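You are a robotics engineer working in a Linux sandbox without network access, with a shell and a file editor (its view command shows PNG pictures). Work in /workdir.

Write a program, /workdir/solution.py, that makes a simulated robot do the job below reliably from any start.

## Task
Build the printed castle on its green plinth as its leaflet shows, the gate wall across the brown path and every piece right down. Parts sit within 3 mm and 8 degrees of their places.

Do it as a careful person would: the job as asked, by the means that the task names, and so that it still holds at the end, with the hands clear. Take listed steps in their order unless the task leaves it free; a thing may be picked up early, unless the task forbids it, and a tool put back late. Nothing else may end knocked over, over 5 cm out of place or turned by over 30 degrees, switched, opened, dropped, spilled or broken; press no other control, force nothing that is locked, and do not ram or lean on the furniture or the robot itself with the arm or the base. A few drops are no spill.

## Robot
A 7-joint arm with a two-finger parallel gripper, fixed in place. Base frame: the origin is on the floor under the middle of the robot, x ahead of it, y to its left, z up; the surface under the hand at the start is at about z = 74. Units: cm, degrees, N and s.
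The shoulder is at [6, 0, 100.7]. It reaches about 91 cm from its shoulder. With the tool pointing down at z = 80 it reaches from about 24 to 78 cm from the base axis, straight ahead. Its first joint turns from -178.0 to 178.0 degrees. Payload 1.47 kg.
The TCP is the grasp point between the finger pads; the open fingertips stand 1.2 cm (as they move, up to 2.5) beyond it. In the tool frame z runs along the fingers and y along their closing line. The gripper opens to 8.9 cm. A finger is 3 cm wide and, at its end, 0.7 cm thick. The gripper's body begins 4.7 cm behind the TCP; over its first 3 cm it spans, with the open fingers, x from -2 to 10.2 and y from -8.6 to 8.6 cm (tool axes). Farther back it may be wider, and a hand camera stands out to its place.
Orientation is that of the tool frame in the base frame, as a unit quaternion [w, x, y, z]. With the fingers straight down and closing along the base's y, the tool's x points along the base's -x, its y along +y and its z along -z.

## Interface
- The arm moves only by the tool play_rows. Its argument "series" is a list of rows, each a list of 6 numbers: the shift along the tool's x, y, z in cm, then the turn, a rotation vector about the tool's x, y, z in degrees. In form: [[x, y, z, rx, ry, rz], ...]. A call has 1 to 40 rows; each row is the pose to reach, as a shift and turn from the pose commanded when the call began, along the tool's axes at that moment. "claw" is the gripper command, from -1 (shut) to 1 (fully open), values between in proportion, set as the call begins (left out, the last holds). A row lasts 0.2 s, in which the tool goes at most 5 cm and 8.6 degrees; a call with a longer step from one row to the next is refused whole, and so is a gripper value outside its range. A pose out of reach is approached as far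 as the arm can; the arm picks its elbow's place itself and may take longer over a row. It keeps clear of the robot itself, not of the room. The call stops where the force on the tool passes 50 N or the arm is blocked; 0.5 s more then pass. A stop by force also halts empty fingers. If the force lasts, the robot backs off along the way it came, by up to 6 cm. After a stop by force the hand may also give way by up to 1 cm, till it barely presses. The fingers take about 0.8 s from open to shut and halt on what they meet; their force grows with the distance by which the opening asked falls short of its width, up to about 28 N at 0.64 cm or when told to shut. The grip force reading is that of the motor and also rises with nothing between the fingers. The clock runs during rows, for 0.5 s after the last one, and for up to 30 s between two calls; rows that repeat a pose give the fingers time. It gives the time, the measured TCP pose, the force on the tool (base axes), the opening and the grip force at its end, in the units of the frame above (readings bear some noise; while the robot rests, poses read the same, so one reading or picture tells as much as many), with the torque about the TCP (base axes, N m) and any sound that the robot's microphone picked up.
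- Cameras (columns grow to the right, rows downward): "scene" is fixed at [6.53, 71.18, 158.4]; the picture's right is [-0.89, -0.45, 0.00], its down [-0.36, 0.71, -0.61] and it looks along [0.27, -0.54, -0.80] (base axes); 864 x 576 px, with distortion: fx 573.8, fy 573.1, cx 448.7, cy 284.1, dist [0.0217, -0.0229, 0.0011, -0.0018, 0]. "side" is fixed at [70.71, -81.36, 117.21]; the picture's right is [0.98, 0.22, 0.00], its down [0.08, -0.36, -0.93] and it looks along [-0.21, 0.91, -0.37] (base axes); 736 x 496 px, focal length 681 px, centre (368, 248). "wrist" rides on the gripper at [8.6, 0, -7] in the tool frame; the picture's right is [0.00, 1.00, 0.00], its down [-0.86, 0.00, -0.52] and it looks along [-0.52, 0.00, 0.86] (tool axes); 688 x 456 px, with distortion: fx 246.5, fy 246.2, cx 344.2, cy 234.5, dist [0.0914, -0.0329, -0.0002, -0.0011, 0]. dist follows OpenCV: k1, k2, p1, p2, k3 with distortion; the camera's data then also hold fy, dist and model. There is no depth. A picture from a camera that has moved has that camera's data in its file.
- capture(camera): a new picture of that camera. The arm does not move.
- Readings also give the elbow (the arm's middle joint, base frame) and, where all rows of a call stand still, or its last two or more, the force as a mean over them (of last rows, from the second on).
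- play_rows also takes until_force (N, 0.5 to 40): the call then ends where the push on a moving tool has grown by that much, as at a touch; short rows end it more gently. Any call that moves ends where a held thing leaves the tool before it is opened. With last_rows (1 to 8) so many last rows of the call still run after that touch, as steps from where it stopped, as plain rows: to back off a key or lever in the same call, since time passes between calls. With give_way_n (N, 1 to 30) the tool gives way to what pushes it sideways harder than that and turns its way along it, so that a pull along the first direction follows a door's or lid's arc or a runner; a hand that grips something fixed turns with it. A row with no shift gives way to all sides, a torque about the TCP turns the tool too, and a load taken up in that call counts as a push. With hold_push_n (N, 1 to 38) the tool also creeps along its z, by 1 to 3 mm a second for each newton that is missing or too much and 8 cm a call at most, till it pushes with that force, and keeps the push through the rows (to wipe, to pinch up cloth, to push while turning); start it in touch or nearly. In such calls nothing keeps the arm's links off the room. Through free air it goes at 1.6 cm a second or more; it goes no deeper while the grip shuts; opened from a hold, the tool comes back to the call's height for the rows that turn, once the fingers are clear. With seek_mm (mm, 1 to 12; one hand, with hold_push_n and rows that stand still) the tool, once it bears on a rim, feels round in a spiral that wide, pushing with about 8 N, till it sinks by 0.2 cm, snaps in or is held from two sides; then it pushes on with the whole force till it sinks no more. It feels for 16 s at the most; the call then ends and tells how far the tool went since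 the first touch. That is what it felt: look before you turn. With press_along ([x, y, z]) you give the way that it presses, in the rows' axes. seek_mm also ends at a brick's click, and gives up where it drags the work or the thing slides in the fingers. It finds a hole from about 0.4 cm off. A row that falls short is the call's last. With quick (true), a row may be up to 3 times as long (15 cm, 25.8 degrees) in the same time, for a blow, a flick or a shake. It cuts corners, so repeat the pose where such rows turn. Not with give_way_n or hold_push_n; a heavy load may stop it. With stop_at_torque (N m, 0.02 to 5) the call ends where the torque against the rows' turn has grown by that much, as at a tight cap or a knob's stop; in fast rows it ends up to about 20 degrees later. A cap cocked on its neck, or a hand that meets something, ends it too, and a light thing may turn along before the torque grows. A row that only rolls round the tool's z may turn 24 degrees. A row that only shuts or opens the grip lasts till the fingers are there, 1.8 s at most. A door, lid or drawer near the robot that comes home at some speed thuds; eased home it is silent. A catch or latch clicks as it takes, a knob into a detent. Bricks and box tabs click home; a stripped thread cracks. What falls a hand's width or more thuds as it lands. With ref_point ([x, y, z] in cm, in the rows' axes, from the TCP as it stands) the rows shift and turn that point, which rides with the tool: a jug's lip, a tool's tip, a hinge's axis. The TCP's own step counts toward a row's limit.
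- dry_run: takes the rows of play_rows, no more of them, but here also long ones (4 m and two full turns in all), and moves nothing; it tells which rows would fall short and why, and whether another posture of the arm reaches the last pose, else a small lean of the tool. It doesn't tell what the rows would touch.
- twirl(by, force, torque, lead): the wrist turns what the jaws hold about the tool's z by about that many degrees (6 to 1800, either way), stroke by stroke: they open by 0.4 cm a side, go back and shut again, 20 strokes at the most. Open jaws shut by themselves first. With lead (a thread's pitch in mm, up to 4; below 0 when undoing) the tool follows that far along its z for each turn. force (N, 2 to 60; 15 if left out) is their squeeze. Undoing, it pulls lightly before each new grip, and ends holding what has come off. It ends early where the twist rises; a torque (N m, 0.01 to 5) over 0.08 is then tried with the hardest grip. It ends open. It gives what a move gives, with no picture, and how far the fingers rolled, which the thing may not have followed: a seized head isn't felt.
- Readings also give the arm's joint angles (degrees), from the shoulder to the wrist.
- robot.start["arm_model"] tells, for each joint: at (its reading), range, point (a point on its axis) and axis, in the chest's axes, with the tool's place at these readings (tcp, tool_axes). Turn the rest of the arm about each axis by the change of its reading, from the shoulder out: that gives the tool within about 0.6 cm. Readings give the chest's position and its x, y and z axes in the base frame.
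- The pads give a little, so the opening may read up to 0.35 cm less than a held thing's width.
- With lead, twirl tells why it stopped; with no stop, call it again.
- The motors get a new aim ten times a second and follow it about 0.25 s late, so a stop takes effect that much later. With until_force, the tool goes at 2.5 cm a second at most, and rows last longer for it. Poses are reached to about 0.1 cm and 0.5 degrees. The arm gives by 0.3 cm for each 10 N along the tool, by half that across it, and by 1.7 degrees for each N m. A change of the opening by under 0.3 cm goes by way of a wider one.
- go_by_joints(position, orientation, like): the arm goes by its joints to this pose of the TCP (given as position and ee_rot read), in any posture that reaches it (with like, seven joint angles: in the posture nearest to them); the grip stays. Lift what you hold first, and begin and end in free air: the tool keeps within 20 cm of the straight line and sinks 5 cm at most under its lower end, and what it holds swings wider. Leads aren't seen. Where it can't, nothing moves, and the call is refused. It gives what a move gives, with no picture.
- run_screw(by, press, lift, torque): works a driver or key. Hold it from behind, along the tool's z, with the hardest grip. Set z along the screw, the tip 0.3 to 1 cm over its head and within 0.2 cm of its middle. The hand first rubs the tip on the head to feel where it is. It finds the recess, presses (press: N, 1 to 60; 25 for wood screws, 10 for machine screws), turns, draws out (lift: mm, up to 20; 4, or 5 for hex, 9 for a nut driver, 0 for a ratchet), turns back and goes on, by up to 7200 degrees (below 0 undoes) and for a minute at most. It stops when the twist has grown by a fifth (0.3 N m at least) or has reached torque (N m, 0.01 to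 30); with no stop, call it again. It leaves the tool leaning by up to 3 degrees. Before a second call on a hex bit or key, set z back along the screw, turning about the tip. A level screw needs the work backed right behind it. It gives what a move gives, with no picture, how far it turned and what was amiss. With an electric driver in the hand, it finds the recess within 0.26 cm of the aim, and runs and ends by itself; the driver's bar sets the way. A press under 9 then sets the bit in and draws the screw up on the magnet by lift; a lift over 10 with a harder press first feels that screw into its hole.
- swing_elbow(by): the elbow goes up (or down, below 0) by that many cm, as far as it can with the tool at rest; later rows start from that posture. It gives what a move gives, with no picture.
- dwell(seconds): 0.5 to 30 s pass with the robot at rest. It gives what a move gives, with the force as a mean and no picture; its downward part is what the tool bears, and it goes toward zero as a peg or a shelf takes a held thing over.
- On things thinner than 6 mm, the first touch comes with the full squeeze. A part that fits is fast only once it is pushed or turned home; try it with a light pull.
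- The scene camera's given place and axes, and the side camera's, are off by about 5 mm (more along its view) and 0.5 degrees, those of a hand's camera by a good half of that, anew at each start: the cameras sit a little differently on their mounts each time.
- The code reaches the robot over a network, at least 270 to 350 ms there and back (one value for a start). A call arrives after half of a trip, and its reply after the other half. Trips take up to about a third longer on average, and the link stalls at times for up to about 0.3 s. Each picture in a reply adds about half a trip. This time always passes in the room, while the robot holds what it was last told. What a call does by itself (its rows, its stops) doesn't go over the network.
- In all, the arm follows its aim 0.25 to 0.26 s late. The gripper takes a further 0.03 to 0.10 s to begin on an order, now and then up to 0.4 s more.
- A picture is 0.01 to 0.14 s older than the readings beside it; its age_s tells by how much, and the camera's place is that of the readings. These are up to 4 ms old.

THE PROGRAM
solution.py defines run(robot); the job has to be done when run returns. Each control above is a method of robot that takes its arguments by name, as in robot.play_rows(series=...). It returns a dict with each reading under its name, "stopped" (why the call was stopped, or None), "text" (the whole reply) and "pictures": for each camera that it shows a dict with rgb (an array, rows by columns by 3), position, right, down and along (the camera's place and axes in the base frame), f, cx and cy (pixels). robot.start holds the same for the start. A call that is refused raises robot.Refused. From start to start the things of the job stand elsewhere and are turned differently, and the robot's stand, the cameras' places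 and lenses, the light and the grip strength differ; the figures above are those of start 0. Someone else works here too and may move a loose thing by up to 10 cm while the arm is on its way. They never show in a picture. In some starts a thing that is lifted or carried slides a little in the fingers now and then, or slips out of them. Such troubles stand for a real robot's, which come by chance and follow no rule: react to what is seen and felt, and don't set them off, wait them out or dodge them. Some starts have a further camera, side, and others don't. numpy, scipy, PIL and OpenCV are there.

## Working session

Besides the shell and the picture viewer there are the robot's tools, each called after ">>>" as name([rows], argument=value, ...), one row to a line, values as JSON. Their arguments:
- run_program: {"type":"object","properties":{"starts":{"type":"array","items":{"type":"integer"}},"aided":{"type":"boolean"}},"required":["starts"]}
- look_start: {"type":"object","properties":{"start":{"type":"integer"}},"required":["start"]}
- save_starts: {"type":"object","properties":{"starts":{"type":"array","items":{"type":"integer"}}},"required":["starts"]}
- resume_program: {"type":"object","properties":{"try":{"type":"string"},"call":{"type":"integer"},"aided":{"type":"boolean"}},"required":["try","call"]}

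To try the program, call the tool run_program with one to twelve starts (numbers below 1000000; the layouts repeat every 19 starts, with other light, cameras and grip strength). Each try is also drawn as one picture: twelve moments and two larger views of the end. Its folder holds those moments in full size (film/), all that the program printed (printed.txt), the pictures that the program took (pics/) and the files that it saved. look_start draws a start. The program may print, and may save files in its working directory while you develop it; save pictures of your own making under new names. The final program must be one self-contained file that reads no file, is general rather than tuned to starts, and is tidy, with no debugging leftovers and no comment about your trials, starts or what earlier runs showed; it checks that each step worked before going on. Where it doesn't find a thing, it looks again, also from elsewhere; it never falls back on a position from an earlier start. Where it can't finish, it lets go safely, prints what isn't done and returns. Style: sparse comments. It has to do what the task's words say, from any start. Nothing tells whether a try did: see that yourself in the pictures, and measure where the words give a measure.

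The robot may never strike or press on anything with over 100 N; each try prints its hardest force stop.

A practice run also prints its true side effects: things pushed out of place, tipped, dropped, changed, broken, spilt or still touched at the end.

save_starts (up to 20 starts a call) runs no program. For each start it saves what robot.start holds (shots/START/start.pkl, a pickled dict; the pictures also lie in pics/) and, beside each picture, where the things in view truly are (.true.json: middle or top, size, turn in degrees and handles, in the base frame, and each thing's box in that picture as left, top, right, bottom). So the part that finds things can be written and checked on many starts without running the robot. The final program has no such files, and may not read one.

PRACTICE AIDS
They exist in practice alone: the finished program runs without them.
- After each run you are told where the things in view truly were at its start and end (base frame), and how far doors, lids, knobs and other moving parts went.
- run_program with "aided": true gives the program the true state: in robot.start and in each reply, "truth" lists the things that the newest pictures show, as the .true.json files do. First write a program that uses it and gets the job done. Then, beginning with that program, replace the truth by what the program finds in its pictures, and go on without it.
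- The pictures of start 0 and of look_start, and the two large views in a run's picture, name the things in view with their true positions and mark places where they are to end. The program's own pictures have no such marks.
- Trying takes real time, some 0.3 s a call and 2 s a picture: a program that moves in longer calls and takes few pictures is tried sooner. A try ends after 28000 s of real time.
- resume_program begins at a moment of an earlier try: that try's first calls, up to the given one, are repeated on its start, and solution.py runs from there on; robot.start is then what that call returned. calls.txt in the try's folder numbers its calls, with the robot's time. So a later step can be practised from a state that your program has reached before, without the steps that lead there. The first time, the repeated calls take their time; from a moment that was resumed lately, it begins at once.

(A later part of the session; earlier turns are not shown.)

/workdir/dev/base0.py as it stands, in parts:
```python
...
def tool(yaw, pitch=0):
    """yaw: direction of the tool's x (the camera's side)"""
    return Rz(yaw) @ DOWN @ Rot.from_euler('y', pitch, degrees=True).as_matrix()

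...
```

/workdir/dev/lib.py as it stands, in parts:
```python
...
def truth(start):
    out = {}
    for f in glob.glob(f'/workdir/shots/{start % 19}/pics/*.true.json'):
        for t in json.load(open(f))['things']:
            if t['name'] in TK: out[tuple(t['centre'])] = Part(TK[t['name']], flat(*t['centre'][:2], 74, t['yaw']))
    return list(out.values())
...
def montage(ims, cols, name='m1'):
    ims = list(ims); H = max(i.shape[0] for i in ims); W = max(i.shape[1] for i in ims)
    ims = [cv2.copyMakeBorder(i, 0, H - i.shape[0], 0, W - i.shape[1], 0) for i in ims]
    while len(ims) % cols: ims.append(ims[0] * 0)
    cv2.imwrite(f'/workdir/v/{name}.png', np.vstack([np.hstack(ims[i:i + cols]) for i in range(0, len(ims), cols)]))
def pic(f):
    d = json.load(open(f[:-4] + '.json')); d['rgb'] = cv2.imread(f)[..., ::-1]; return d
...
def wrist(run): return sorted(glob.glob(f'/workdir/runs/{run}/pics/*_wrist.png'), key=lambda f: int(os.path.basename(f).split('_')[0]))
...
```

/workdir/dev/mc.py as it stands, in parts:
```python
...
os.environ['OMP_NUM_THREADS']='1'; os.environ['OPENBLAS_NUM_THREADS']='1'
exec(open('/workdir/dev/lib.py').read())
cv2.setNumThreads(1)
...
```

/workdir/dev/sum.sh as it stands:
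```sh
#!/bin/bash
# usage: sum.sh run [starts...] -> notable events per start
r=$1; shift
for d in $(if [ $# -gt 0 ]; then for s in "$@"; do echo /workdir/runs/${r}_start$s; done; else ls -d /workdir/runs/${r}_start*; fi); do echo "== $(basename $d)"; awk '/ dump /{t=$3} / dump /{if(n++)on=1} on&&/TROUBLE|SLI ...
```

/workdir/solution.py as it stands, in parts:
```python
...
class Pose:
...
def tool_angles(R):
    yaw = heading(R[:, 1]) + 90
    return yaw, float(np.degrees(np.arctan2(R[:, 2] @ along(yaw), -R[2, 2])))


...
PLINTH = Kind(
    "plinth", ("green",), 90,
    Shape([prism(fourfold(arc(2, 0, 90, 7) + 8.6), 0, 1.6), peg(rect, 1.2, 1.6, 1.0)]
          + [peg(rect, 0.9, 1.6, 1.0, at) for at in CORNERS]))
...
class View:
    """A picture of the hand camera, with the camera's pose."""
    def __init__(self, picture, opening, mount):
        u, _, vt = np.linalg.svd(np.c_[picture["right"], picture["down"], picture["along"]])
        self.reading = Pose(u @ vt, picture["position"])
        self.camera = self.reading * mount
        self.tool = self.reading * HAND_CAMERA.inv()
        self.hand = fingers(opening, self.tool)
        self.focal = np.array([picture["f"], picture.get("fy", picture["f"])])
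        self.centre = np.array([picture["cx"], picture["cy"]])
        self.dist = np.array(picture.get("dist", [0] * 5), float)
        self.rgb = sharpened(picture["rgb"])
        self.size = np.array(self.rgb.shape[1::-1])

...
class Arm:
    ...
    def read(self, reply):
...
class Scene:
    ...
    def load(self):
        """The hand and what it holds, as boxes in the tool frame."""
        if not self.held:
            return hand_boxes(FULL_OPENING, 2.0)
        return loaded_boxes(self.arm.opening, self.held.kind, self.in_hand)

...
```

```bash
cd /workdir; cp dev/final_solution.py solution.py; W=150 dev/sum.sh 043
```

```text
== 043_start503
0112 found turret <18.0 59.4 76.6 yaw 151.9 tilt 114.5> 0.0
0112 laid turret 0.2 [<18.0 59.4 76.6 yaw 151.9 tilt 114.5>]
0112 end pinch done False <18.0 59.4 76.6 yaw 151.9 tilt 114.5>
0112 move turret <18.0 59.4 76.6 yaw 151.9 tilt 114.5> 0 5.0 [-20.4 54.3] [160.0 -36.1] <14.6 60.6 74.7 yaw -0.6 tilt 24.0>
0112 !slip
0112 found turret <16.2 53.3 75.8 yaw 140.3 tilt 90.0> 0.0
0112 move turret <16.2 53.3 75.8 yaw 140.3 tilt 90.0> 0 2.1 [140.2 -34.0] [0.0 48.0] <15.3 60.2 74.2 yaw -0.0 tilt 8.0>
0112 held turret [0.5 0.7 0.6] [0.0, -0.0, 0.5] [0.0, -0.0, -0.0] SLID
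0261 found turret <29.7 51.6 76.6 yaw 178.6 tilt 114.9> 0.0
0261 laid turret 0.2 [<29.7 51.6 76.6 yaw 178.6 tilt 114.9>]
0261 end pinch done False <29.7 51.6 76.6 yaw 178.6 tilt 114.9>
0261 move turret <29.7 51.6 76.6 yaw 178.6 tilt 114.9> 0 4.5 [-1.4 62.1] [-40.0 -36.7] <22.7 51.2 74.5 yaw 140.0 tilt 16.0>
0363 found battlement <41.0 72.2 74.0 yaw 4.7 tilt 0.0> 0.0
0363 laid battlement 0 []
0397 found storey <83.6 6.0 76.6 yaw 159.6 tilt 90.0> 0.0
0397 laid storey 0 [<83.6 6.0 76.6 yaw 159.6 tilt 90.0>]
0397 move storey <83.6 6.0 76.6 yaw 159.6 tilt 90.0> 1 14.6 [69.6 30.0] [20.0 30.0] <75.3 6.9 76.3 yaw 110.0 tilt 90.0>
0397 held storey [0.6 0.7 0.6] [-0.0, -0.0, -0.5] [0.0, 0.0, 0.0] SLID
0397 end pinch done True <75.3 6.9 76.3 yaw 110.0 tilt 90.0>
0397 move storey <75.3 6.9 76.3 yaw 110.0 tilt 90.0> 0 2.3 [-70.0 30.0] [-80.0 -44.0] <70.5 5.6 74.6 yaw 100.0 tilt 16.0>
== 043_start507
0114 found turret <12.8 67.4 76.6 yaw -177.4 tilt 114.5> 0.0
0114 laid turret 0.2 [<12.8 67.4 76.6 yaw -177.4 tilt 114.5>]
0114 end pinch done False <12.8 67.4 76.6 yaw -177.4 tilt 114.5>
0114 move turret <12.8 67.4 76.6 yaw -177.4 tilt 114.5> 0 4.9 [182.6 -34.2] [20.0 64.2] <10.1 66.9 74.5 yaw 20.0 tilt 16.0>
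0223 found turret <61.6 10.0 76.6 yaw -77.0 tilt 114.9> 0.0
0223 laid turret 0.2 [<61.6 10.0 76.6 yaw -77.0 tilt 114.9>]
0223 end pinch done False <61.6 10.0 76.6 yaw -77.0 tilt 114.9>
0223 move turret <61.6 10.0 76.6 yaw -77.0 tilt 114.9> 0 5.2 [-77.0 -34.1] [100.0 56.7] <62.2 7.2 74.7 yaw 100.0 tilt 24.0>
0223 found turret <62.4 6.3 74.0 yaw -148.9 tilt 0.0> 0.0
0334 found battlement <7.0 58.4 74.0 yaw 37.4 tilt 0.0> 0.0
0334 laid battlement 0 []
0388 found storey <77.7 24.1 76.3 yaw -99.8 tilt 90.0> 0.0
0388 laid storey 0 [<77.7 24.1 76.3 yaw -99.8 tilt 90.0>]
0388 move storey <77.7 24.1 76.3 yaw -99.8 tilt 90.0> 1 14.0 [-9.8 14.0] [0.0 14.0] <74.6 19.8 76.3 yaw -90.0 tilt 90.0>
0388 held storey [0.6 0.7 0.6] [-0.0, 0.0, -0.3] [-0.0, -0.0, 0.0] SLID
0388 end pinch done True <74.6 19.8 76.3 yaw -90.0 tilt 90.0>
0388 move storey <74.6 19.8 76.3 yaw -90.0 tilt 90.0> 0 1.9 [90.0 38.0] [240.0 -36.0] <74.2 16.9 74.6 yaw 60.0 tilt 16.0>
0388 !slip
0388 found storey <74.6 20.4 76.3 yaw -94.0 tilt 90.0> 0.0
0388 move storey <74.6 20.4 76.3 yaw -94.0 tilt 90.0> 0 1.9 [85.9 38.0] [240.0 -36.0] <74.2 16.9 74.6 yaw 60.0 tilt 16.0>
```

```bash
cd /workdir; (timeout 500 python3 dev/mc.py 2000:4000:2 > /tmp/c0.txt 2>&1 & timeout 500 python3 dev/mc.py 2001:4000:2 > /tmp/c1.txt 2>&1; wait); cat /tmp/c0.txt /tmp/c1.txt | cut -d' ' -f1 | sort | uniq -c; grep -hv "^OK" /tmp/c0.txt /tmp/c1.txt | cut -c1-200 | head -30; grep -h skip /tmp/c?.txt | cut -c1-200; cat /tmp/c?.txt | awk -F'|' '{n=gsub(/pick/,"",$2); h[n]++} END{for(k in h) print "picks",k,h[k]}'; cp dev/final_solution.py dev/final_v18.py; cp -r dev/src dev/src_v19; python3 dev/final.py
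```

```text
      5 FAIL
    174 OK
FAIL 2022 L13 roof tilt 180 r 49 loc 35 388s | pick roof -2; put -1; pick roof -1; put -1; pick roof -1; put -1; pick roof -1; put -1; pick roof -1; put -1; pick roof -1; put -1; pick roof -1; put -1;
FAIL 2055 L4 wall tilt 90 r 78 loc 15 5s | !the wall can't be gripped
FAIL 2091 L15 battlement tilt 90 r 75 loc 24 10s | !the battlement can't be gripped
FAIL 2105 L11 flag tilt 100 r 56 loc 12 1s | !the flag can't be gripped
FAIL 2129 L11 storey tilt 90 r 86 loc 30 6s | !the storey can't be gripped
picks 0 4
picks 1 16
picks 2 103
picks 3 53
picks 4 2
picks 12 1
unused function run
2137 lines; long: []
```

```bash
cd /workdir; cp dev/final_solution.py solution.py; python3 -m py_compile solution.py; md5sum solution.py; diff dev/final_v18.py solution.py
```

```text
90ec7e88566603a58c4b8760e8c1722b  solution.py
1272c1272
<     """Ways to close on a part: axes with y across it, its width, and points midway between the pads."""
---
>     """Ways to close on a part: axes with y across it, its width, points midway between the pads, and a cost."""
1274,1277c1274,1277
<     ways = [(rot_z(spin), kind.width, face_points(*kind.face) @ rot_z(spin).T) for spin in spins]
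<     if kind is WALL:
<         face = face_points(4.5, -0.7, 0.7)[:, [0, 2, 1]] + 2.6 * UP
<         ways += [(rot([side, 0, 0]), 5.2, face) for side in (90, -90)]
---
>     ways = [(rot_z(spin), kind.width, face_points(*kind.face) @ rot_z(spin).T, 0) for spin in spins]
>     length, half, spin, cost = (4.5, 0.7, 0, 0) if kind is WALL else (0.1, 0.1, heading(up), 6)
>     face = face_points(length, -half, half)[:, [0, 2, 1]] + kind.shape.height / 2 * UP
>     ways += [(rot_z(spin) @ rot([side, 0, 0]), kind.shape.height, face, cost) for side in (90, -90)]  # foot to top
1293c1293
<             yield Grasp(tool, tool, width, width + 1.8, cost)
---
>             yield Grasp(tool, tool, width, min(width + 1.8, FULL_OPENING), cost)
1324c1324
<     for axes, width, face in pinches(kind, up):
---
>     for axes, width, face, cost in pinches(kind, up):
1335c1335
<                     grasp.cost += abs(pitch / 45) ** 3 + 4 * abs(across @ up)
---
>                     grasp.cost += cost + abs(pitch / 45) ** 3 + 4 * abs(across @ up)
1360a1361,1365
> def loaded_boxes(opening, kind, in_hand):
>     corners = in_hand(kind.shape.corners)
>     return np.concatenate([hand_boxes(opening), [[corners.min(0), corners.max(0)]]])
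> 
> 
1465,1466c1470,1472
<         for pull, rise in ((0, 0), (0.3, 0), (0.6, 0), (1, 0), (1, 8), (1, 16)):
<             count = int(max(length / 3.8, turn / 7.2, 9 * bool(pull))) + 1
---
>         for swerve, (pull, rise) in itertools.product(  # a swerve goes round the pose with a straight wrist
>                 (0, 35, -35), ((0, 0), (0.3, 0), (0.6, 0), (1, 0), (1, 8), (1, 16))):
>             count = int(max(length / 3.8, (turn + 2 * abs(swerve)) / 7.2, 9 * bool(pull))) + 1
1470a1477
>                 point[3] += swerve * bow
1542,1543c1549
<         corners = self.in_hand(self.held.kind.shape.corners)
<         return np.concatenate([hand_boxes(self.arm.opening), [[corners.min(0), corners.max(0)]]])
---
>         return loaded_boxes(self.arm.opening, self.held.kind, self.in_hand)
1977a1984,1990
>     def has_way(self, part, move, place):
>         """Whether the arm can get from the grasp of a move to its set-down."""
>         grasp = move.grasp
>         boxes = loaded_boxes(grasp.width, part.kind, grasp.held.inv())
>         ends = [self.planner.climb(pose * grasp.held, boxes)[-1] for pose in (part.pose, place * move.released)]
>         return self.planner.route(*ends, boxes) is not None
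> 
1988a2002
>         self.note_peaks()
1995,1997c2009,2012
<                     if self.leads_on(part, move, place):
<                         return self.carry_out(part, move, place)
<                     fallback = fallback or (part, move, place)
---
>                     if self.has_way(part, move, place):
>                         if self.leads_on(part, move, place):
>                             return self.carry_out(part, move, place)
>                         fallback = fallback or (part, move, place)
```

>>> run_program(starts=[517,601,602,603,604,605,606,607,608,609])

```text
start 517: the program ran to its end; ended at 1079 s after 535 calls; force stops 0; side effects: none; picture: runs/044_start517/film.png
truly, at the start (base frame, cm): castle plinth middle [59.8, 25.8, 75.3], turned -45.0 degrees; round tower middle [46.5, 37.6, 77.9], turned -18.0 degrees; tower battlement middle [36.9, 29.6, 75.2], turned -72.0 degrees; pointed turret middle [41.1, 21.2, 77.0], turned 158.0 degrees; round tower middle [29.6, 35.8, 77.9], turned 160.0 degrees; tower battlement middle [67.8, 43.2, 75.2], turned 112.0 degrees; pointed turret middle [34.8, 53.2, 77.0], turned 158.0 degrees; round tower middle [53.2, 64.2, 77.9], turned 150.0 degrees; tower battlement middle [41.0, 44.0, 75.2], turned -55.0 degrees; pointed turret middle [24.7, 42.0, 77.0], turned -95.0 degrees; round tower middle [57.0, 46.1, 77.9], turned 168.0 degrees; tower battlement middle [51.4, 53.7, 75.2], turned -142.0 degrees; pointed turret middle [24.3, 57.0, 77.0], turned -40.0 degrees; plain wall middle [70.2, 6.5, 76.6], turned 135.0 degrees; plain wall middle [73.5, 11.0, 76.6], turned -50.0 degrees; plain wall middle [88.9, 17.7, 76.6], turned -59.0 degrees
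truly, at the end (base frame, cm): castle plinth middle [59.8, 25.8, 75.3], turned -45.0 degrees; round tower middle [70.4, 25.8, 79.5], turned -45.0 degrees; tower battlement middle [70.4, 25.9, 83.8], turned -90.0 degrees; pointed turret middle [70.4, 25.9, 87.1], turned -135.0 degrees; round tower middle [49.2, 25.8, 79.5], turned 136.0 degrees; tower battlement middle [59.9, 15.2, 83.8], turned 180.0 degrees; pointed turret middle [59.9, 36.4, 87.1], turned 135.0 degrees; round tower middle [59.8, 15.2, 79.5], turned 135.0 degrees; tower battlement middle [59.8, 36.4, 83.8], turned -90.0 degrees; pointed turret middle [49.2, 25.9, 87.1], turned -134.0 degrees; round tower middle [59.8, 36.4, 79.5], turned -135.0 degrees; tower battlement middle [49.2, 25.9, 83.8], turned -179.0 degrees; pointed turret middle [59.9, 15.2, 87.1], turned -135.0 degrees; plain wall middle [54.5, 31.2, 78.2], turned -135.0 degrees; plain wall middle [65.2, 31.1, 78.2], turned -45.0 degrees; plain wall middle [65.1, 20.5, 78.2], turned 45.0 degrees
The battlement has slipped out of the fingers.
The wall has slipped out of the fingers.
The keep has slipped out of the fingers.
The turret has slipped out of the fingers.
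The castle stands.

start 601: the program ran to its end; ended at 1083 s after 553 calls; force stops 0; side effects: none; picture: runs/044_start601/film.png
truly, at the start (base frame, cm): castle plinth middle [56.0, 22.8, 75.3], turned -45.0 degrees; round tower middle [36.3, 48.2, 77.9], turned 0.0 degrees; tower battlement middle [46.3, 8.3, 75.2], turned -128.0 degrees; pointed turret middle [21.6, 51.4, 77.0], turned -108.0 degrees; round tower middle [49.5, 57.6, 77.9], turned 72.0 degrees; tower battlement middle [33.4, 35.5, 75.2], turned -94.0 degrees; pointed turret middle [20.2, 40.9, 77.0], turned -19.0 degrees; round tower middle [40.9, 15.9, 77.9], turned 175.0 degrees; tower battlement middle [29.5, 43.5, 75.2], turned 42.0 degrees; pointed turret middle [37.4, 25.5, 77.0], turned 108.0 degrees; round tower middle [44.4, 38.3, 77.9], turned 62.0 degrees; tower battlement middle [39.4, 61.9, 75.2], turned -180.0 degrees; pointed turret middle [69.4, 33.5, 77.0], turned 58.0 degrees; plain wall middle [65.9, -2.0, 76.6], turned -21.0 degrees; plain wall middle [70.8, 8.0, 76.6], turned -59.0 degrees; plain wall middle [78.1, 15.2, 76.6], turned -42.0 degrees
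truly, at the end (base frame, cm): castle plinth middle [56.1, 22.8, 75.3], turned -45.0 degrees; round tower middle [45.5, 22.8, 79.5], turned 45.0 degrees; tower battlement middle [66.7, 22.8, 83.8], turned -180.0 degrees; pointed turret middle [56.1, 12.3, 87.1], turned -138.0 degrees; round tower middle [56.0, 12.2, 79.5], turned 134.0 degrees; tower battlement middle [56.2, 33.4, 83.8], turned -135.0 degrees; pointed turret middle [45.6, 22.9, 87.1], turned -46.0 degrees; round tower middle [66.7, 22.8, 79.5], turned -135.0 degrees; tower battlement middle [45.5, 22.9, 83.8], turned 0.0 degrees; pointed turret middle [66.8, 22.8, 87.1], turned 136.0 degrees; round tower middle [56.2, 33.4, 79.5], turned 135.0 degrees; tower battlement middle [56.1, 12.2, 83.8], turned 136.0 degrees; pointed turret middle [56.2, 33.5, 87.1], turned 136.0 degrees; plain wall middle [50.9, 28.1, 78.2], turned 45.0 degrees; plain wall middle [61.4, 28.1, 78.2], turned -45.0 degrees; plain wall middle [61.5, 17.5, 78.2], turned 45.0 degrees
Setback: the tower wasn't where it had been.
The wall has slipped out of the fingers.
Setback: the keep wasn't where it had been.
The castle stands.

start 602: the program ran to its end; ended at 1302 s after 681 calls; force stops 0; side effects: none; picture: runs/044_start602/film.png
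truly, at the start (base frame, cm): castle plinth middle [40.3, 35.3, 75.3], turned -42.0 degrees; round tower middle [32.8, 12.4, 77.9], turned -144.0 degrees; tower battlement middle [23.6, 27.9, 75.2], turned 18.0 degrees; pointed turret middle [10.0, 66.0, 77.0], turned 178.0 degrees; round tower middle [27.6, 46.9, 77.9], turned -112.0 degrees; tower battlement middle [36.5, 57.3, 75.2], turned -87.0 degrees; pointed turret middle [19.6, 36.3, 77.0], turned 67.0 degrees; round tower middle [31.3, 70.1, 77.9], turned -57.0 degrees; tower battlement middle [17.4, 55.3, 75.2], turned -66.0 degrees; pointed turret middle [9.6, 40.9, 77.0], turned -40.0 degrees; round tower middle [24.4, 72.7, 77.9], turned -124.0 degrees; tower battlement middle [4.8, 46.2, 75.2], turned -110.0 degrees; pointed turret middle [27.9, 62.5, 77.0], turned -49.0 degrees; plain wall middle [45.9, 13.8, 76.6], turned -45.0 degrees; plain wall middle [53.5, 22.7, 76.6], turned 73.0 degrees; plain wall middle [64.6, 23.2, 76.6], turned 63.0 degrees
truly, at the end (base frame, cm): castle plinth middle [40.3, 35.3, 75.3], turned -42.0 degrees; round tower middle [39.7, 45.9, 79.5], turned -132.0 degrees; tower battlement middle [50.9, 36.0, 83.8], turned 48.0 degrees; pointed turret middle [41.0, 24.8, 87.1], turned 138.0 degrees; round tower middle [50.9, 35.9, 79.5], turned -42.0 degrees; tower battlement middle [39.7, 45.9, 83.8], turned -131.0 degrees; pointed turret middle [50.9, 36.0, 87.1], turned 48.0 degrees; round tower middle [29.7, 34.7, 79.5], turned 138.0 degrees; tower battlement middle [29.8, 34.7, 83.8], turned -87.0 degrees; pointed turret middle [29.8, 34.8, 87.1], turned -42.0 degrees; round tower middle [40.9, 24.7, 79.5], turned -132.0 degrees; tower battlement middle [40.9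, 24.8, 83.8], turned -176.0 degrees; pointed turret middle [39.8, 46.0, 87.1], turned -42.0 degrees; plain wall middle [34.8, 40.3, 78.2], turned 48.0 degrees; plain wall middle [45.4, 40.9, 78.2], turned -41.0 degrees; plain wall middle [46.0, 30.3, 78.2], turned 48.0 degrees
The tower has slipped out of the fingers.
The tower has slipped out of the fingers.
Setback: the tower can't be lined up with its seat.
The turret has slipped out of the fingers.
The turret has slipped out of the fingers.
The turret has slipped out of the fingers.
The storey has slipped out of the fingers.
The castle stands.

start 603: the program ran to its end; ended at 954 s after 474 calls; force stops 0; side effects: none; picture: runs/044_start603/film.png
truly, at the start (base frame, cm): castle plinth middle [42.8, 28.5, 75.3], turned 135.0 degrees; round tower middle [23.8, 33.3, 77.9], turned 24.0 degrees; tower battlement middle [14.7, 46.3, 75.2], turned -144.0 degrees; pointed turret middle [26.7, 46.4, 77.0], turned 33.0 degrees; round tower middle [35.1, 43.4, 77.9], turned 7.0 degrees; tower battlement middle [13.8, 64.2, 75.2], turned -75.0 degrees; pointed turret middle [25.7, 68.2, 77.0], turned 86.0 degrees; round tower middle [45.9, 47.7, 77.9], turned 166.0 degrees; tower battlement middle [32.0, 54.8, 75.2], turned -61.0 degrees; pointed turret middle [20.8, 56.1, 77.0], turned -91.0 degrees; round tower middle [44.9, 56.7, 77.9], turned -42.0 degrees; tower battlement middle [37.6, 62.2, 75.2], turned 43.0 degrees; pointed turret middle [63.1, 38.3, 77.0], turned -119.0 degrees; plain wall middle [55.7, 8.8, 76.6], turned -34.0 degrees; plain wall middle [59.2, 17.9, 76.6], turned -171.0 degrees; plain wall middle [75.8, 19.8, 76.6], turned 32.0 degrees
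truly, at the end (base frame, cm): castle plinth middle [42.8, 28.5, 75.3], turned 135.0 degrees; round tower middle [42.9, 17.9, 79.5], turned 45.0 degrees; tower battlement middle [42.9, 17.9, 83.8], turned -180.0 degrees; pointed turret middle [42.9, 18.0, 87.1], turned -45.0 degrees; round tower middle [32.2, 28.4, 79.5], turned 45.0 degrees; tower battlement middle [42.8, 39.2, 83.8], turned -90.0 degrees; pointed turret middle [42.8, 39.2, 87.1], turned 45.0 degrees; round tower middle [53.4, 28.6, 79.5], turned -135.0 degrees; tower battlement middle [32.2, 28.5, 83.8], turned -89.0 degrees; pointed turret middle [53.5, 28.6, 87.1], turned -136.0 degrees; round tower middle [42.8, 39.1, 79.5], turned 46.0 degrees; tower battlement middle [53.4, 28.6, 83.8], turned 0.0 degrees; pointed turret middle [32.3, 28.5, 87.1], turned -46.0 degrees; plain wall middle [48.2, 23.3, 78.2], turned 46.0 degrees; plain wall middle [37.6, 23.2, 78.2], turned 135.0 degrees; plain wall middle [37.5, 33.9, 78.2], turned 45.0 degrees
The keep has slipped out of the fingers.
The castle stands.

start 604: the program ran to its end; ended at 787 s after 410 calls; force stops 0; side effects: none; picture: runs/044_start604/film.png
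truly, at the start (base frame, cm): castle plinth middle [54.9, 22.9, 75.3], turned -46.0 degrees; round tower middle [30.8, 21.3, 77.9], turned -90.0 degrees; tower battlement middle [22.5, 40.2, 75.2], turned 68.0 degrees; pointed turret middle [38.1, 52.6, 77.0], turned -109.0 degrees; round tower middle [44.4, 33.7, 77.9], turned 130.0 degrees; tower battlement middle [50.8, 41.5, 75.2], turned -21.0 degrees; pointed turret middle [33.6, 33.9, 77.0], turned 86.0 degrees; round tower middle [22.1, 28.9, 77.9], turned 119.0 degrees; tower battlement middle [53.0, 57.2, 75.2], turned -98.0 degrees; pointed turret middle [17.8, 51.2, 77.0], turned -29.0 degrees; round tower middle [38.4, 13.6, 77.9], turned -98.0 degrees; tower battlement middle [43.9, 47.5, 75.2], turned -22.0 degrees; pointed turret middle [41.4, 58.9, 77.0], turned 27.0 degrees; plain wall middle [62.5, -0.8, 76.6], turned -46.0 degrees; plain wall middle [73.0, 11.3, 76.6], turned 142.0 degrees; plain wall middle [65.8, 4.2, 76.6], turned 155.0 degrees
truly, at the end (base frame, cm): castle plinth middle [54.9, 22.9, 75.3], turned -46.0 degrees; round tower middle [44.3, 23.0, 79.5], turned -46.0 degrees; tower battlement middle [44.4, 23.0, 83.8], turned 44.0 degrees; pointed turret middle [55.1, 33.5, 87.1], turned -136.0 degrees; round tower middle [65.6, 22.7, 79.5], turned 134.0 degrees; tower battlement middle [65.6, 22.8, 83.8], turned -91.0 degrees; pointed turret middle [65.6, 22.8, 87.1], turned 44.0 degrees; round tower middle [54.8, 12.3, 79.5], turned 44.0 degrees; tower battlement middle [54.8, 12.3, 83.8], turned -91.0 degrees; pointed turret middle [54.9, 12.3, 87.1], turned -136.0 degrees; round tower middle [55.1, 33.5, 79.5], turned -46.0 degrees; tower battlement middle [55.1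, 33.5, 83.8], turned -90.0 degrees; pointed turret middle [44.4, 23.1, 87.1], turned -46.0 degrees; plain wall middle [60.2, 17.6, 78.2], turned 44.0 degrees; plain wall middle [60.4, 28.1, 78.2], turned 134.0 degrees; plain wall middle [49.7, 28.3, 78.2], turned -136.0 degrees
The castle stands.

start 605: the program ran to its end; ended at 830 s after 428 calls; force stops 0; side effects: none; picture: runs/044_start605/film.png
truly, at the start (base frame, cm): castle plinth middle [52.5, 16.9, 75.3], turned -50.0 degrees; round tower middle [39.0, 7.1, 77.9], turned -5.0 degrees; tower battlement middle [30.5, 20.8, 75.2], turned -62.0 degrees; pointed turret middle [21.4, 48.0, 77.0], turned 41.0 degrees; round tower middle [47.5, 56.4, 77.9], turned 133.0 degrees; tower battlement middle [13.1, 32.4, 75.2], turned -52.0 degrees; pointed turret middle [39.5, 60.2, 77.0], turned -91.0 degrees; round tower middle [32.8, 31.8, 77.9], turned 20.0 degrees; tower battlement middle [33.6, 46.4, 75.2], turned 161.0 degrees; pointed turret middle [41.5, 50.6, 77.0], turned 66.0 degrees; round tower middle [62.9, 30.8, 77.9], turned 111.0 degrees; tower battlement middle [47.3, 43.3, 75.2], turned 84.0 degrees; pointed turret middle [23.1, 39.5, 77.0], turned 54.0 degrees; plain wall middle [59.9, -6.4, 76.6], turned -48.0 degrees; plain wall middle [66.3, -2.9, 76.6], turned -35.0 degrees; plain wall middle [70.0, 4.5, 76.6], turned 114.0 degrees
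truly, at the end (base frame, cm): castle plinth middle [52.5, 16.9, 75.3], turned -50.0 degrees; round tower middle [63.1, 16.1, 79.5], turned 40.0 degrees; tower battlement middle [63.1, 16.1, 83.8], turned -95.0 degrees; pointed turret middle [42.1, 17.7, 87.1], turned -49.0 degrees; round tower middle [51.7, 6.3, 79.5], turned 131.0 degrees; tower battlement middle [51.8, 6.3, 83.8], turned -139.0 degrees; pointed turret middle [51.8, 6.3, 87.1], turned -140.0 degrees; round tower middle [42.0, 17.7, 79.5], turned 41.0 degrees; tower battlement middle [42.0, 17.7, 83.8], turned 130.0 degrees; pointed turret middle [63.2, 16.1, 87.1], turned 40.0 degrees; round tower middle [53.4, 27.4, 79.5], turned 130.0 degrees; tower battlement middle [53.4, 27.5, 83.8], turned 41.0 degrees; pointed turret middle [53.5, 27.5, 87.1], turned 39.0 degrees; plain wall middle [57.5, 11.2, 78.2], turned 41.0 degrees; plain wall middle [47.7, 22.6, 78.2], turned 40.0 degrees; plain wall middle [58.3, 21.7, 78.2], turned 131.0 degrees
The castle stands.

start 606: the program ran to its end; ended at 904 s after 448 calls; force stops 0; side effects: none; picture: runs/044_start606/film.png
truly, at the start (base frame, cm): castle plinth middle [56.2, 15.2, 75.3], turned -45.0 degrees; round tower middle [37.8, 21.3, 77.9], turned 173.0 degrees; tower battlement middle [17.0, 32.8, 75.2], turned -47.0 degrees; pointed turret middle [33.9, 28.8, 77.0], turned 11.0 degrees; round tower middle [39.2, 40.5, 77.9], turned 74.0 degrees; tower battlement middle [20.4, 42.3, 75.2], turned -179.0 degrees; pointed turret middle [22.9, 26.3, 77.0], turned -44.0 degrees; round tower middle [32.6, 14.2, 77.9], turned -80.0 degrees; tower battlement middle [27.9, 33.9, 75.2], turned -134.0 degrees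; pointed turret middle [49.0, 54.9, 77.0], turned -109.0 degrees; round tower middle [72.5, 22.4, 77.9], turned 43.0 degrees; tower battlement middle [48.7, 33.4, 75.2], turned -165.0 degrees; pointed turret middle [34.4, 56.1, 77.0], turned 179.0 degrees; plain wall middle [66.3, -10.6, 76.6], turned -163.0 degrees; plain wall middle [72.8, 2.3, 76.6], turned -34.0 degrees; plain wall middle [78.6, 14.3, 76.6], turned -29.0 degrees
truly, at the end (base frame, cm): castle plinth middle [56.2, 15.2, 75.3], turned -45.0 degrees; round tower middle [56.3, 25.8, 79.5], turned -135.0 degrees; tower battlement middle [45.7, 15.2, 83.8], turned -135.0 degrees; pointed turret middle [66.9, 15.3, 87.1], turned -45.0 degrees; round tower middle [56.3, 4.6, 79.5], turned 135.0 degrees; tower battlement middle [56.3, 4.6, 83.8], turned 135.0 degrees; pointed turret middle [56.4, 25.8, 87.1], turned -44.0 degrees; round tower middle [45.7, 15.2, 79.5], turned -45.0 degrees; tower battlement middle [56.3, 25.8, 83.8], turned 135.0 degrees; pointed turret middle [45.7, 15.3, 87.1], turned -135.0 degrees; round tower middle [66.9, 15.2, 79.5], turned 136.0 degrees; tower battlement middle [66.9, 15.2, 83.8], turned -135.0 degrees; pointed turret middle [56.3, 4.6, 87.1], turned 134.0 degrees; plain wall middle [51.1, 20.5, 78.2], turned -135.0 degrees; plain wall middle [61.6, 20.5, 78.2], turned -45.0 degrees; plain wall middle [61.6, 9.9, 78.2], turned 45.0 degrees
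The castle stands.

start 607: the program ran to its end; ended at 1368 s after 706 calls; force stops 0; side effects: none; picture: runs/044_start607/film.png
truly, at the start (base frame, cm): castle plinth middle [51.6, 25.3, 75.3], turned -40.0 degrees; round tower middle [18.5, 53.5, 77.9], turned 111.0 degrees; tower battlement middle [30.2, 29.8, 75.2], turned 56.0 degrees; pointed turret middle [23.7, 40.7, 77.0], turned 44.0 degrees; round tower middle [31.5, 17.5, 77.9], turned -111.0 degrees; tower battlement middle [7.8, 37.5, 75.2], turned 143.0 degrees; pointed turret middle [27.5, 46.4, 77.0], turned 87.0 degrees; round tower middle [18.3, 32.1, 77.9], turned 70.0 degrees; tower battlement middle [35.7, 37.7, 75.2], turned 58.0 degrees; pointed turret middle [11.4, 44.3, 77.0], turned 34.0 degrees; round tower middle [44.9, 60.6, 77.9], turned 143.0 degrees; tower battlement middle [48.6, 48.2, 75.2], turned -49.0 degrees; pointed turret middle [29.5, 63.4, 77.0], turned -152.0 degrees; plain wall middle [60.8, 2.2, 76.6], turned -56.0 degrees; plain wall middle [63.9, 6.9, 76.6], turned -36.0 degrees; plain wall middle [77.7, 15.2, 76.6], turned 55.0 degrees
truly, at the end (base frame, cm): castle plinth middle [51.6, 25.3, 75.3], turned -40.0 degrees; round tower middle [41.1, 24.4, 79.5], turned -130.0 degrees; tower battlement middle [50.8, 35.9, 83.8], turned -40.0 degrees; pointed turret middle [50.8, 35.9, 87.1], turned -38.0 degrees; round tower middle [62.2, 26.3, 79.5], turned -40.0 degrees; tower battlement middle [52.7, 14.8, 83.8], turned 51.0 degrees; pointed turret middle [62.3, 26.3, 87.1], turned 50.0 degrees; round tower middle [50.7, 35.9, 79.5], turned 140.0 degrees; tower battlement middle [62.3, 26.3, 83.8], turned 50.0 degrees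; pointed turret middle [52.7, 14.8, 87.1], turned -40.0 degrees; round tower middle [52.7, 14.8, 79.5], turned 140.0 degrees; tower battlement middle [41.2, 24.4, 83.8], turned -130.0 degrees; pointed turret middle [41.2, 24.4, 87.1], turned 140.0 degrees; plain wall middle [56.6, 31.1, 78.2], turned -40.0 degrees; plain wall middle [45.9, 30.2, 78.2], turned 50.0 degrees; plain wall middle [57.5, 20.6, 78.2], turned 50.0 degrees
The tower has slipped out of the fingers.
The wall has slipped out of the fingers.
Setback: there is no free way.
The battlement has slipped out of the fingers.
Setback: the turret wasn't where it had been.
The castle stands.

start 608: the program ran to its end; ended at 937 s after 475 calls; force stops 0; side effects: none; picture: runs/044_start608/film.png
truly, at the start (base frame, cm): castle plinth middle [52.7, 18.7, 75.3], turned -45.0 degrees; round tower middle [57.8, 33.9, 77.9], turned -142.0 degrees; tower battlement middle [31.3, 44.1, 75.2], turned -144.0 degrees; pointed turret middle [33.2, 22.5, 77.0], turned 98.0 degrees; round tower middle [36.4, 10.1, 77.9], turned -122.0 degrees; tower battlement middle [27.2, 30.8, 75.2], turned 112.0 degrees; pointed turret middle [15.8, 31.5, 77.0], turned 42.0 degrees; round tower middle [39.7, 48.3, 77.9], turned -69.0 degrees; tower battlement middle [36.0, 34.4, 75.2], turned 120.0 degrees; pointed turret middle [19.4, 47.3, 77.0], turned -81.0 degrees; round tower middle [48.6, 41.0, 77.9], turned -91.0 degrees; tower battlement middle [32.8, 56.2, 75.2], turned -174.0 degrees; pointed turret middle [8.7, 37.2, 77.0], turned -121.0 degrees; plain wall middle [64.4, -8.7, 76.6], turned 127.0 degrees; plain wall middle [68.6, -2.7, 76.6], turned 124.0 degrees; plain wall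 middle [74.9, 12.0, 76.6], turned 79.0 degrees
truly, at the end (base frame, cm): castle plinth middle [52.7, 18.7, 75.3], turned -45.0 degrees; round tower middle [63.3, 18.7, 79.5], turned -135.0 degrees; tower battlement middle [42.2, 18.8, 83.8], turned 180.0 degrees; pointed turret middle [63.4, 18.8, 87.1], turned 135.0 degrees; round tower middle [52.7, 29.4, 79.5], turned -135.0 degrees; tower battlement middle [52.8, 29.3, 83.8], turned 90.0 degrees; pointed turret middle [52.8, 29.4, 87.1], turned -46.0 degrees; round tower middle [52.7, 8.1, 79.5], turned -45.0 degrees; tower battlement middle [63.4, 18.8, 83.8], turned 90.0 degrees; pointed turret middle [42.2, 18.8, 87.1], turned -136.0 degrees; round tower middle [42.1, 18.7, 79.5], turned -45.0 degrees; tower battlement middle [52.8, 8.1, 83.8], turned 135.0 degrees; pointed turret middle [52.7, 8.2, 87.1], turned 135.0 degrees; plain wall middle [58.0, 13.5, 78.2], turned -135.0 degrees; plain wall middle [47.5, 24.1, 78.2], turned -135.0 degrees; plain wall middle [58.1, 24.1, 78.2], turned -45.0 degrees
The wall has slipped out of the fingers.
The turret has slipped out of the fingers.
The castle stands.

start 609: the program ran to its end; ended at 928 s after 477 calls; force stops 0; side effects: none; picture: runs/044_start609/film.png
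truly, at the start (base frame, cm): castle plinth middle [55.5, 1.0, 75.3], turned -90.0 degrees; round tower middle [38.2, 24.8, 77.9], turned 103.0 degrees; tower battlement middle [37.6, 4.6, 75.2], turned 148.0 degrees; pointed turret middle [75.2, 43.3, 77.0], turned 179.0 degrees; round tower middle [36.6, 39.9, 77.9], turned -117.0 degrees; tower battlement middle [59.6, 29.4, 75.2], turned 136.0 degrees; pointed turret middle [68.5, 46.1, 77.0], turned 1.0 degrees; round tower middle [61.4, 20.8, 77.9], turned -93.0 degrees; tower battlement middle [60.7, 46.6, 75.2], turned 10.0 degrees; pointed turret middle [46.4, 18.4, 77.0], turned 151.0 degrees; round tower middle [80.0, 35.5, 77.9], turned -29.0 degrees; tower battlement middle [77.3, 22.6, 75.2], turned 141.0 degrees; pointed turret middle [47.4, 25.3, 77.0], turned 147.0 degrees; plain wall middle [52.0, -20.0, 76.6], turned 77.0 degrees; plain wall middle [59.7, -26.1, 76.6], turned -92.0 degrees; plain wall middle [70.0, -15.2, 76.6], turned -150.0 degrees
truly, at the end (base frame, cm): castle plinth middle [55.5, 1.0, 75.3], turned -90.0 degrees; round tower middle [63.0, 8.6, 79.5], turned 90.0 degrees; tower battlement middle [63.0, -6.4, 83.8], turned 180.0 degrees; pointed turret middle [48.1, -6.4, 87.1], turned 91.0 degrees; round tower middle [48.0, 8.6, 79.5], turned -90.0 degrees; tower battlement middle [63.1, 8.6, 83.8], turned 135.0 degrees; pointed turret middle [48.1, 8.6, 87.1], turned 1.0 degrees; round tower middle [63.0, -6.4, 79.5], turned -90.0 degrees; tower battlement middle [48.1, -6.4, 83.8], turned -45.0 degrees; pointed turret middle [63.1, -6.4, 87.1], turned 92.0 degrees; round tower middle [48.0, -6.4, 79.5], turned 0.0 degrees; tower battlement middle [48.1, 8.6, 83.8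], turned 135.0 degrees; pointed turret middle [63.1, 8.6, 87.1], turned 90.0 degrees; plain wall middle [63.0, 1.1, 78.2], turned -90.0 degrees; plain wall middle [55.6, -6.4, 78.2], turned 0.0 degrees; plain wall middle [55.6, 8.6, 78.2], turned -180.0 degrees
The battlement has slipped out of the fingers.
The castle stands.
```

```bash
cd /workdir; md5sum solution.py; cat > /tmp/e.py <<'E'
import sys
exec(open('/workdir/dev/lib.py').read())
name=sys.argv[1]; ims=[]
for rs in sys.argv[2:]:
    run,s=rs.split(':'); s=int(s)
    fs = wrist(f'{run}_start{s}')
    row=[cv2.resize(cv2.imread(f)[20:340,184:504],(224,224),interpolation=cv2.INTER_AREA) for f in (fs[-3],fs[-1])]
    pl = [p for p in truth(s) if p.kind is PLINTH][0]
    gate = pl.pose([0,-7.5,3.2]); n = pl.pose.R[:,1]; best=[]
    for f in fs[int(len(fs)*.56):int(len(fs)*.76)]:
        d = json.load(open(f[:-4]+'.json')); c=np.array(d['position']); to=c-gate; dist=np.linalg.norm(to)
        q=np.array([d['right'],d['down'],d['along']])@(-to)
        if q[2]<=0: continue
        u=d['f']*q[0]/q[2]+d['cx']; w=d['f']*q[1]/q[2]+d['cy']
        if 60<u<630 and 40<w<270: best.append((-abs(to@n)/dist/dist,f,u,w))
    best.sort(); _,f,u,w=best[min(1,len(best)-1)]
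    im=cv2.resize(cv2.copyMakeBorder(cv2.imread(f),70,70,70,70,0)[int(w):int(w)+140,int(u):int(u)+140],(224,224),interpolation=cv2.INTER_CUBIC)
    row.append((255*(im/255.)**.7).astype(np.uint8))
    cv2.putText(row[0],str(s),(4,16),0,.55,(0,255,255),2); ims+=row
montage(ims,6,name)
E
python3 /tmp/e.py m1 044:517 044:60{1,2,3,4,5,6,7,8,9}
cat > /tmp/p.py <<'E'
exec(open('/workdir/dev/lib.py').read())
fs = wrist('044_start607')
for i,f in enumerate(fs[45:125],45):
    v = View(pic(f), 8.87, Pose())
    print(i, os.path.basename(f)[:3], v.tool.t.round(0), np.round(tool_angles(v.tool.R)), end=' | ' if i%2 else '\n')
E
python3 /tmp/p.py
```

```text
90ec7e88566603a58c4b8760e8c1722b  solution.py
45 171 [19. 60. 90.] [78. -0.] | 46 174 [14. 55. 90.] [188.  -0.]
47 179 [18. 56. 87.] [-5.  0.] | 48 181 [18. 56. 79.] [-6.  0.]
49 183 [18. 56. 79.] [-6.  0.] | 50 186 [41. 24. 91.] [66. -0.]
51 188 [41. 24. 82.] [66. -0.] | 52 193 [41. 24. 86.] [66. -0.]
53 197 [45. 61. 87.] [52. 10.] | 54 199 [45. 60. 80.] [53. 10.]
55 201 [45. 60. 80.] [53. 10.] | 56 203 [52. 14. 92.] [51. 10.]
57 206 [52. 14. 83.] [50. 10.] | 58 212 [52. 15. 87.] [51. 10.]
59 218 [61.  2. 84.] [-56.   0.] | 60 220 [61.  2. 78.] [-56.  -0.]
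61 222 [61.  2. 78.] [-56.  -0.] | 62 224 [56. 31. 90.] [-39.   0.]
63 227 [56. 31. 87.] [-40.   0.] | 64 231 [57. 31. 91.] [-40.   0.]
65 235 [64.  7. 84.] [-36.  -0.] | 66 237 [64.  7. 78.] [-36.   0.]
67 240 [64.  7. 78.] [-37.   0.] | 68 242 [46. 30. 90.] [51.  1.]
69 244 [46. 30. 87.] [50.  0.] | 70 248 [46. 30. 91.] [50.  0.]
71 253 [77. 15. 84.] [55. 10.] | 72 255 [77. 15. 79.] [55. 10.]
73 257 [77. 15. 79.] [55. 10.] | 74 259 [57. 20. 93.] [50. 10.]
75 261 [57. 20. 88.] [50. 10.] | 76 266 [57. 20. 91.] [50. 10.]
77 270 [51.  2. 84.] [-70.   0.] | 78 272 [51.  3. 79.] [-70.   0.]
79 274 [51.  3. 79.] [-70.   0.] | 80 279 [55.  1. 90.] [256.   0.]
81 282 [52.  5. 97.] [ 6. 30.] | 82 285 [60.  6. 90.] [ 6. -0.]
83 288 [54.  9. 90.] [116.  -0.] | 84 293 [69. -1. 81.] [68. -2.]
85 295 [69. -1. 77.] [68. -2.] | 86 297 [69. -1. 77.] [68. -2.]
87 300 [67.  9. 79.] [20. -2.] | 88 307 [64. 12. 91.] [117.  -0.]
89 310 [62.  7. 91.] [ 7. 30.] | 90 313 [70.  8. 90.] [8. 0.]
91 317 [65.  3. 90.] [257.   0.] | 92 321 [67.  9. 81.] [20. -2.]
93 324 [67.  9. 77.] [20. -2.] | 94 326 [67.  9. 77.] [20. -2.]
95 329 [67. 10. 79.] [40. -2.] | 96 335 [64. 12. 90.] [118.  -0.]
97 338 [63.  8. 91.] [ 8. 30.] | 98 341 [70.  9. 90.] [8. 0.]
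99 345 [65.  4. 90.] [258.  -0.] | 100 349 [66.  9. 81.] [40. 54.]
101 351 [66.  9. 77.] [41. 54.] | 102 353 [66.  9. 77.] [41. 54.]
103 356 [66. 11. 79.] [ 80. -36.] | 104 363 [64. 12. 90.] [118.  -0.]
105 366 [63.  8. 91.] [ 8. 30.] | 106 369 [71.  9. 90.] [8. 0.]
107 373 [65.  4. 90.] [258.   0.] | 108 378 [54.  4. 80.] [-66. -34.]
109 380 [54.  4. 77.] [-66. -34.] | 110 382 [54.  4. 77.] [-66. -34.]
111 386 [56. -3. 81.] [80. 56.] | 112 394 [55.  3. 90.] [110.  -0.]
113 397 [53. -1. 96.] [-1. 30.] | 114 401 [61. -1. 90.] [-1. -0.]
115 405 [55. -5. 90.] [249.   0.] | 116 409 [56. -4. 81.] [261. -34.]
117 411 [56. -4. 77.] [261. -34.] | 118 413 [56. -4. 77.] [261. -34.]
119 418 [56. -3. 82.] [80. 56.] | 120 425 [55.  3. 90.] [109.  -0.]
121 428 [53. -1. 97.] [-0. 30.] | 122 432 [61. -1. 90.] [-1. -0.]
123 437 [55. -5. 90.] [249.   0.] | 124 440 [57. -1. 91.] [-10. -42.]
```

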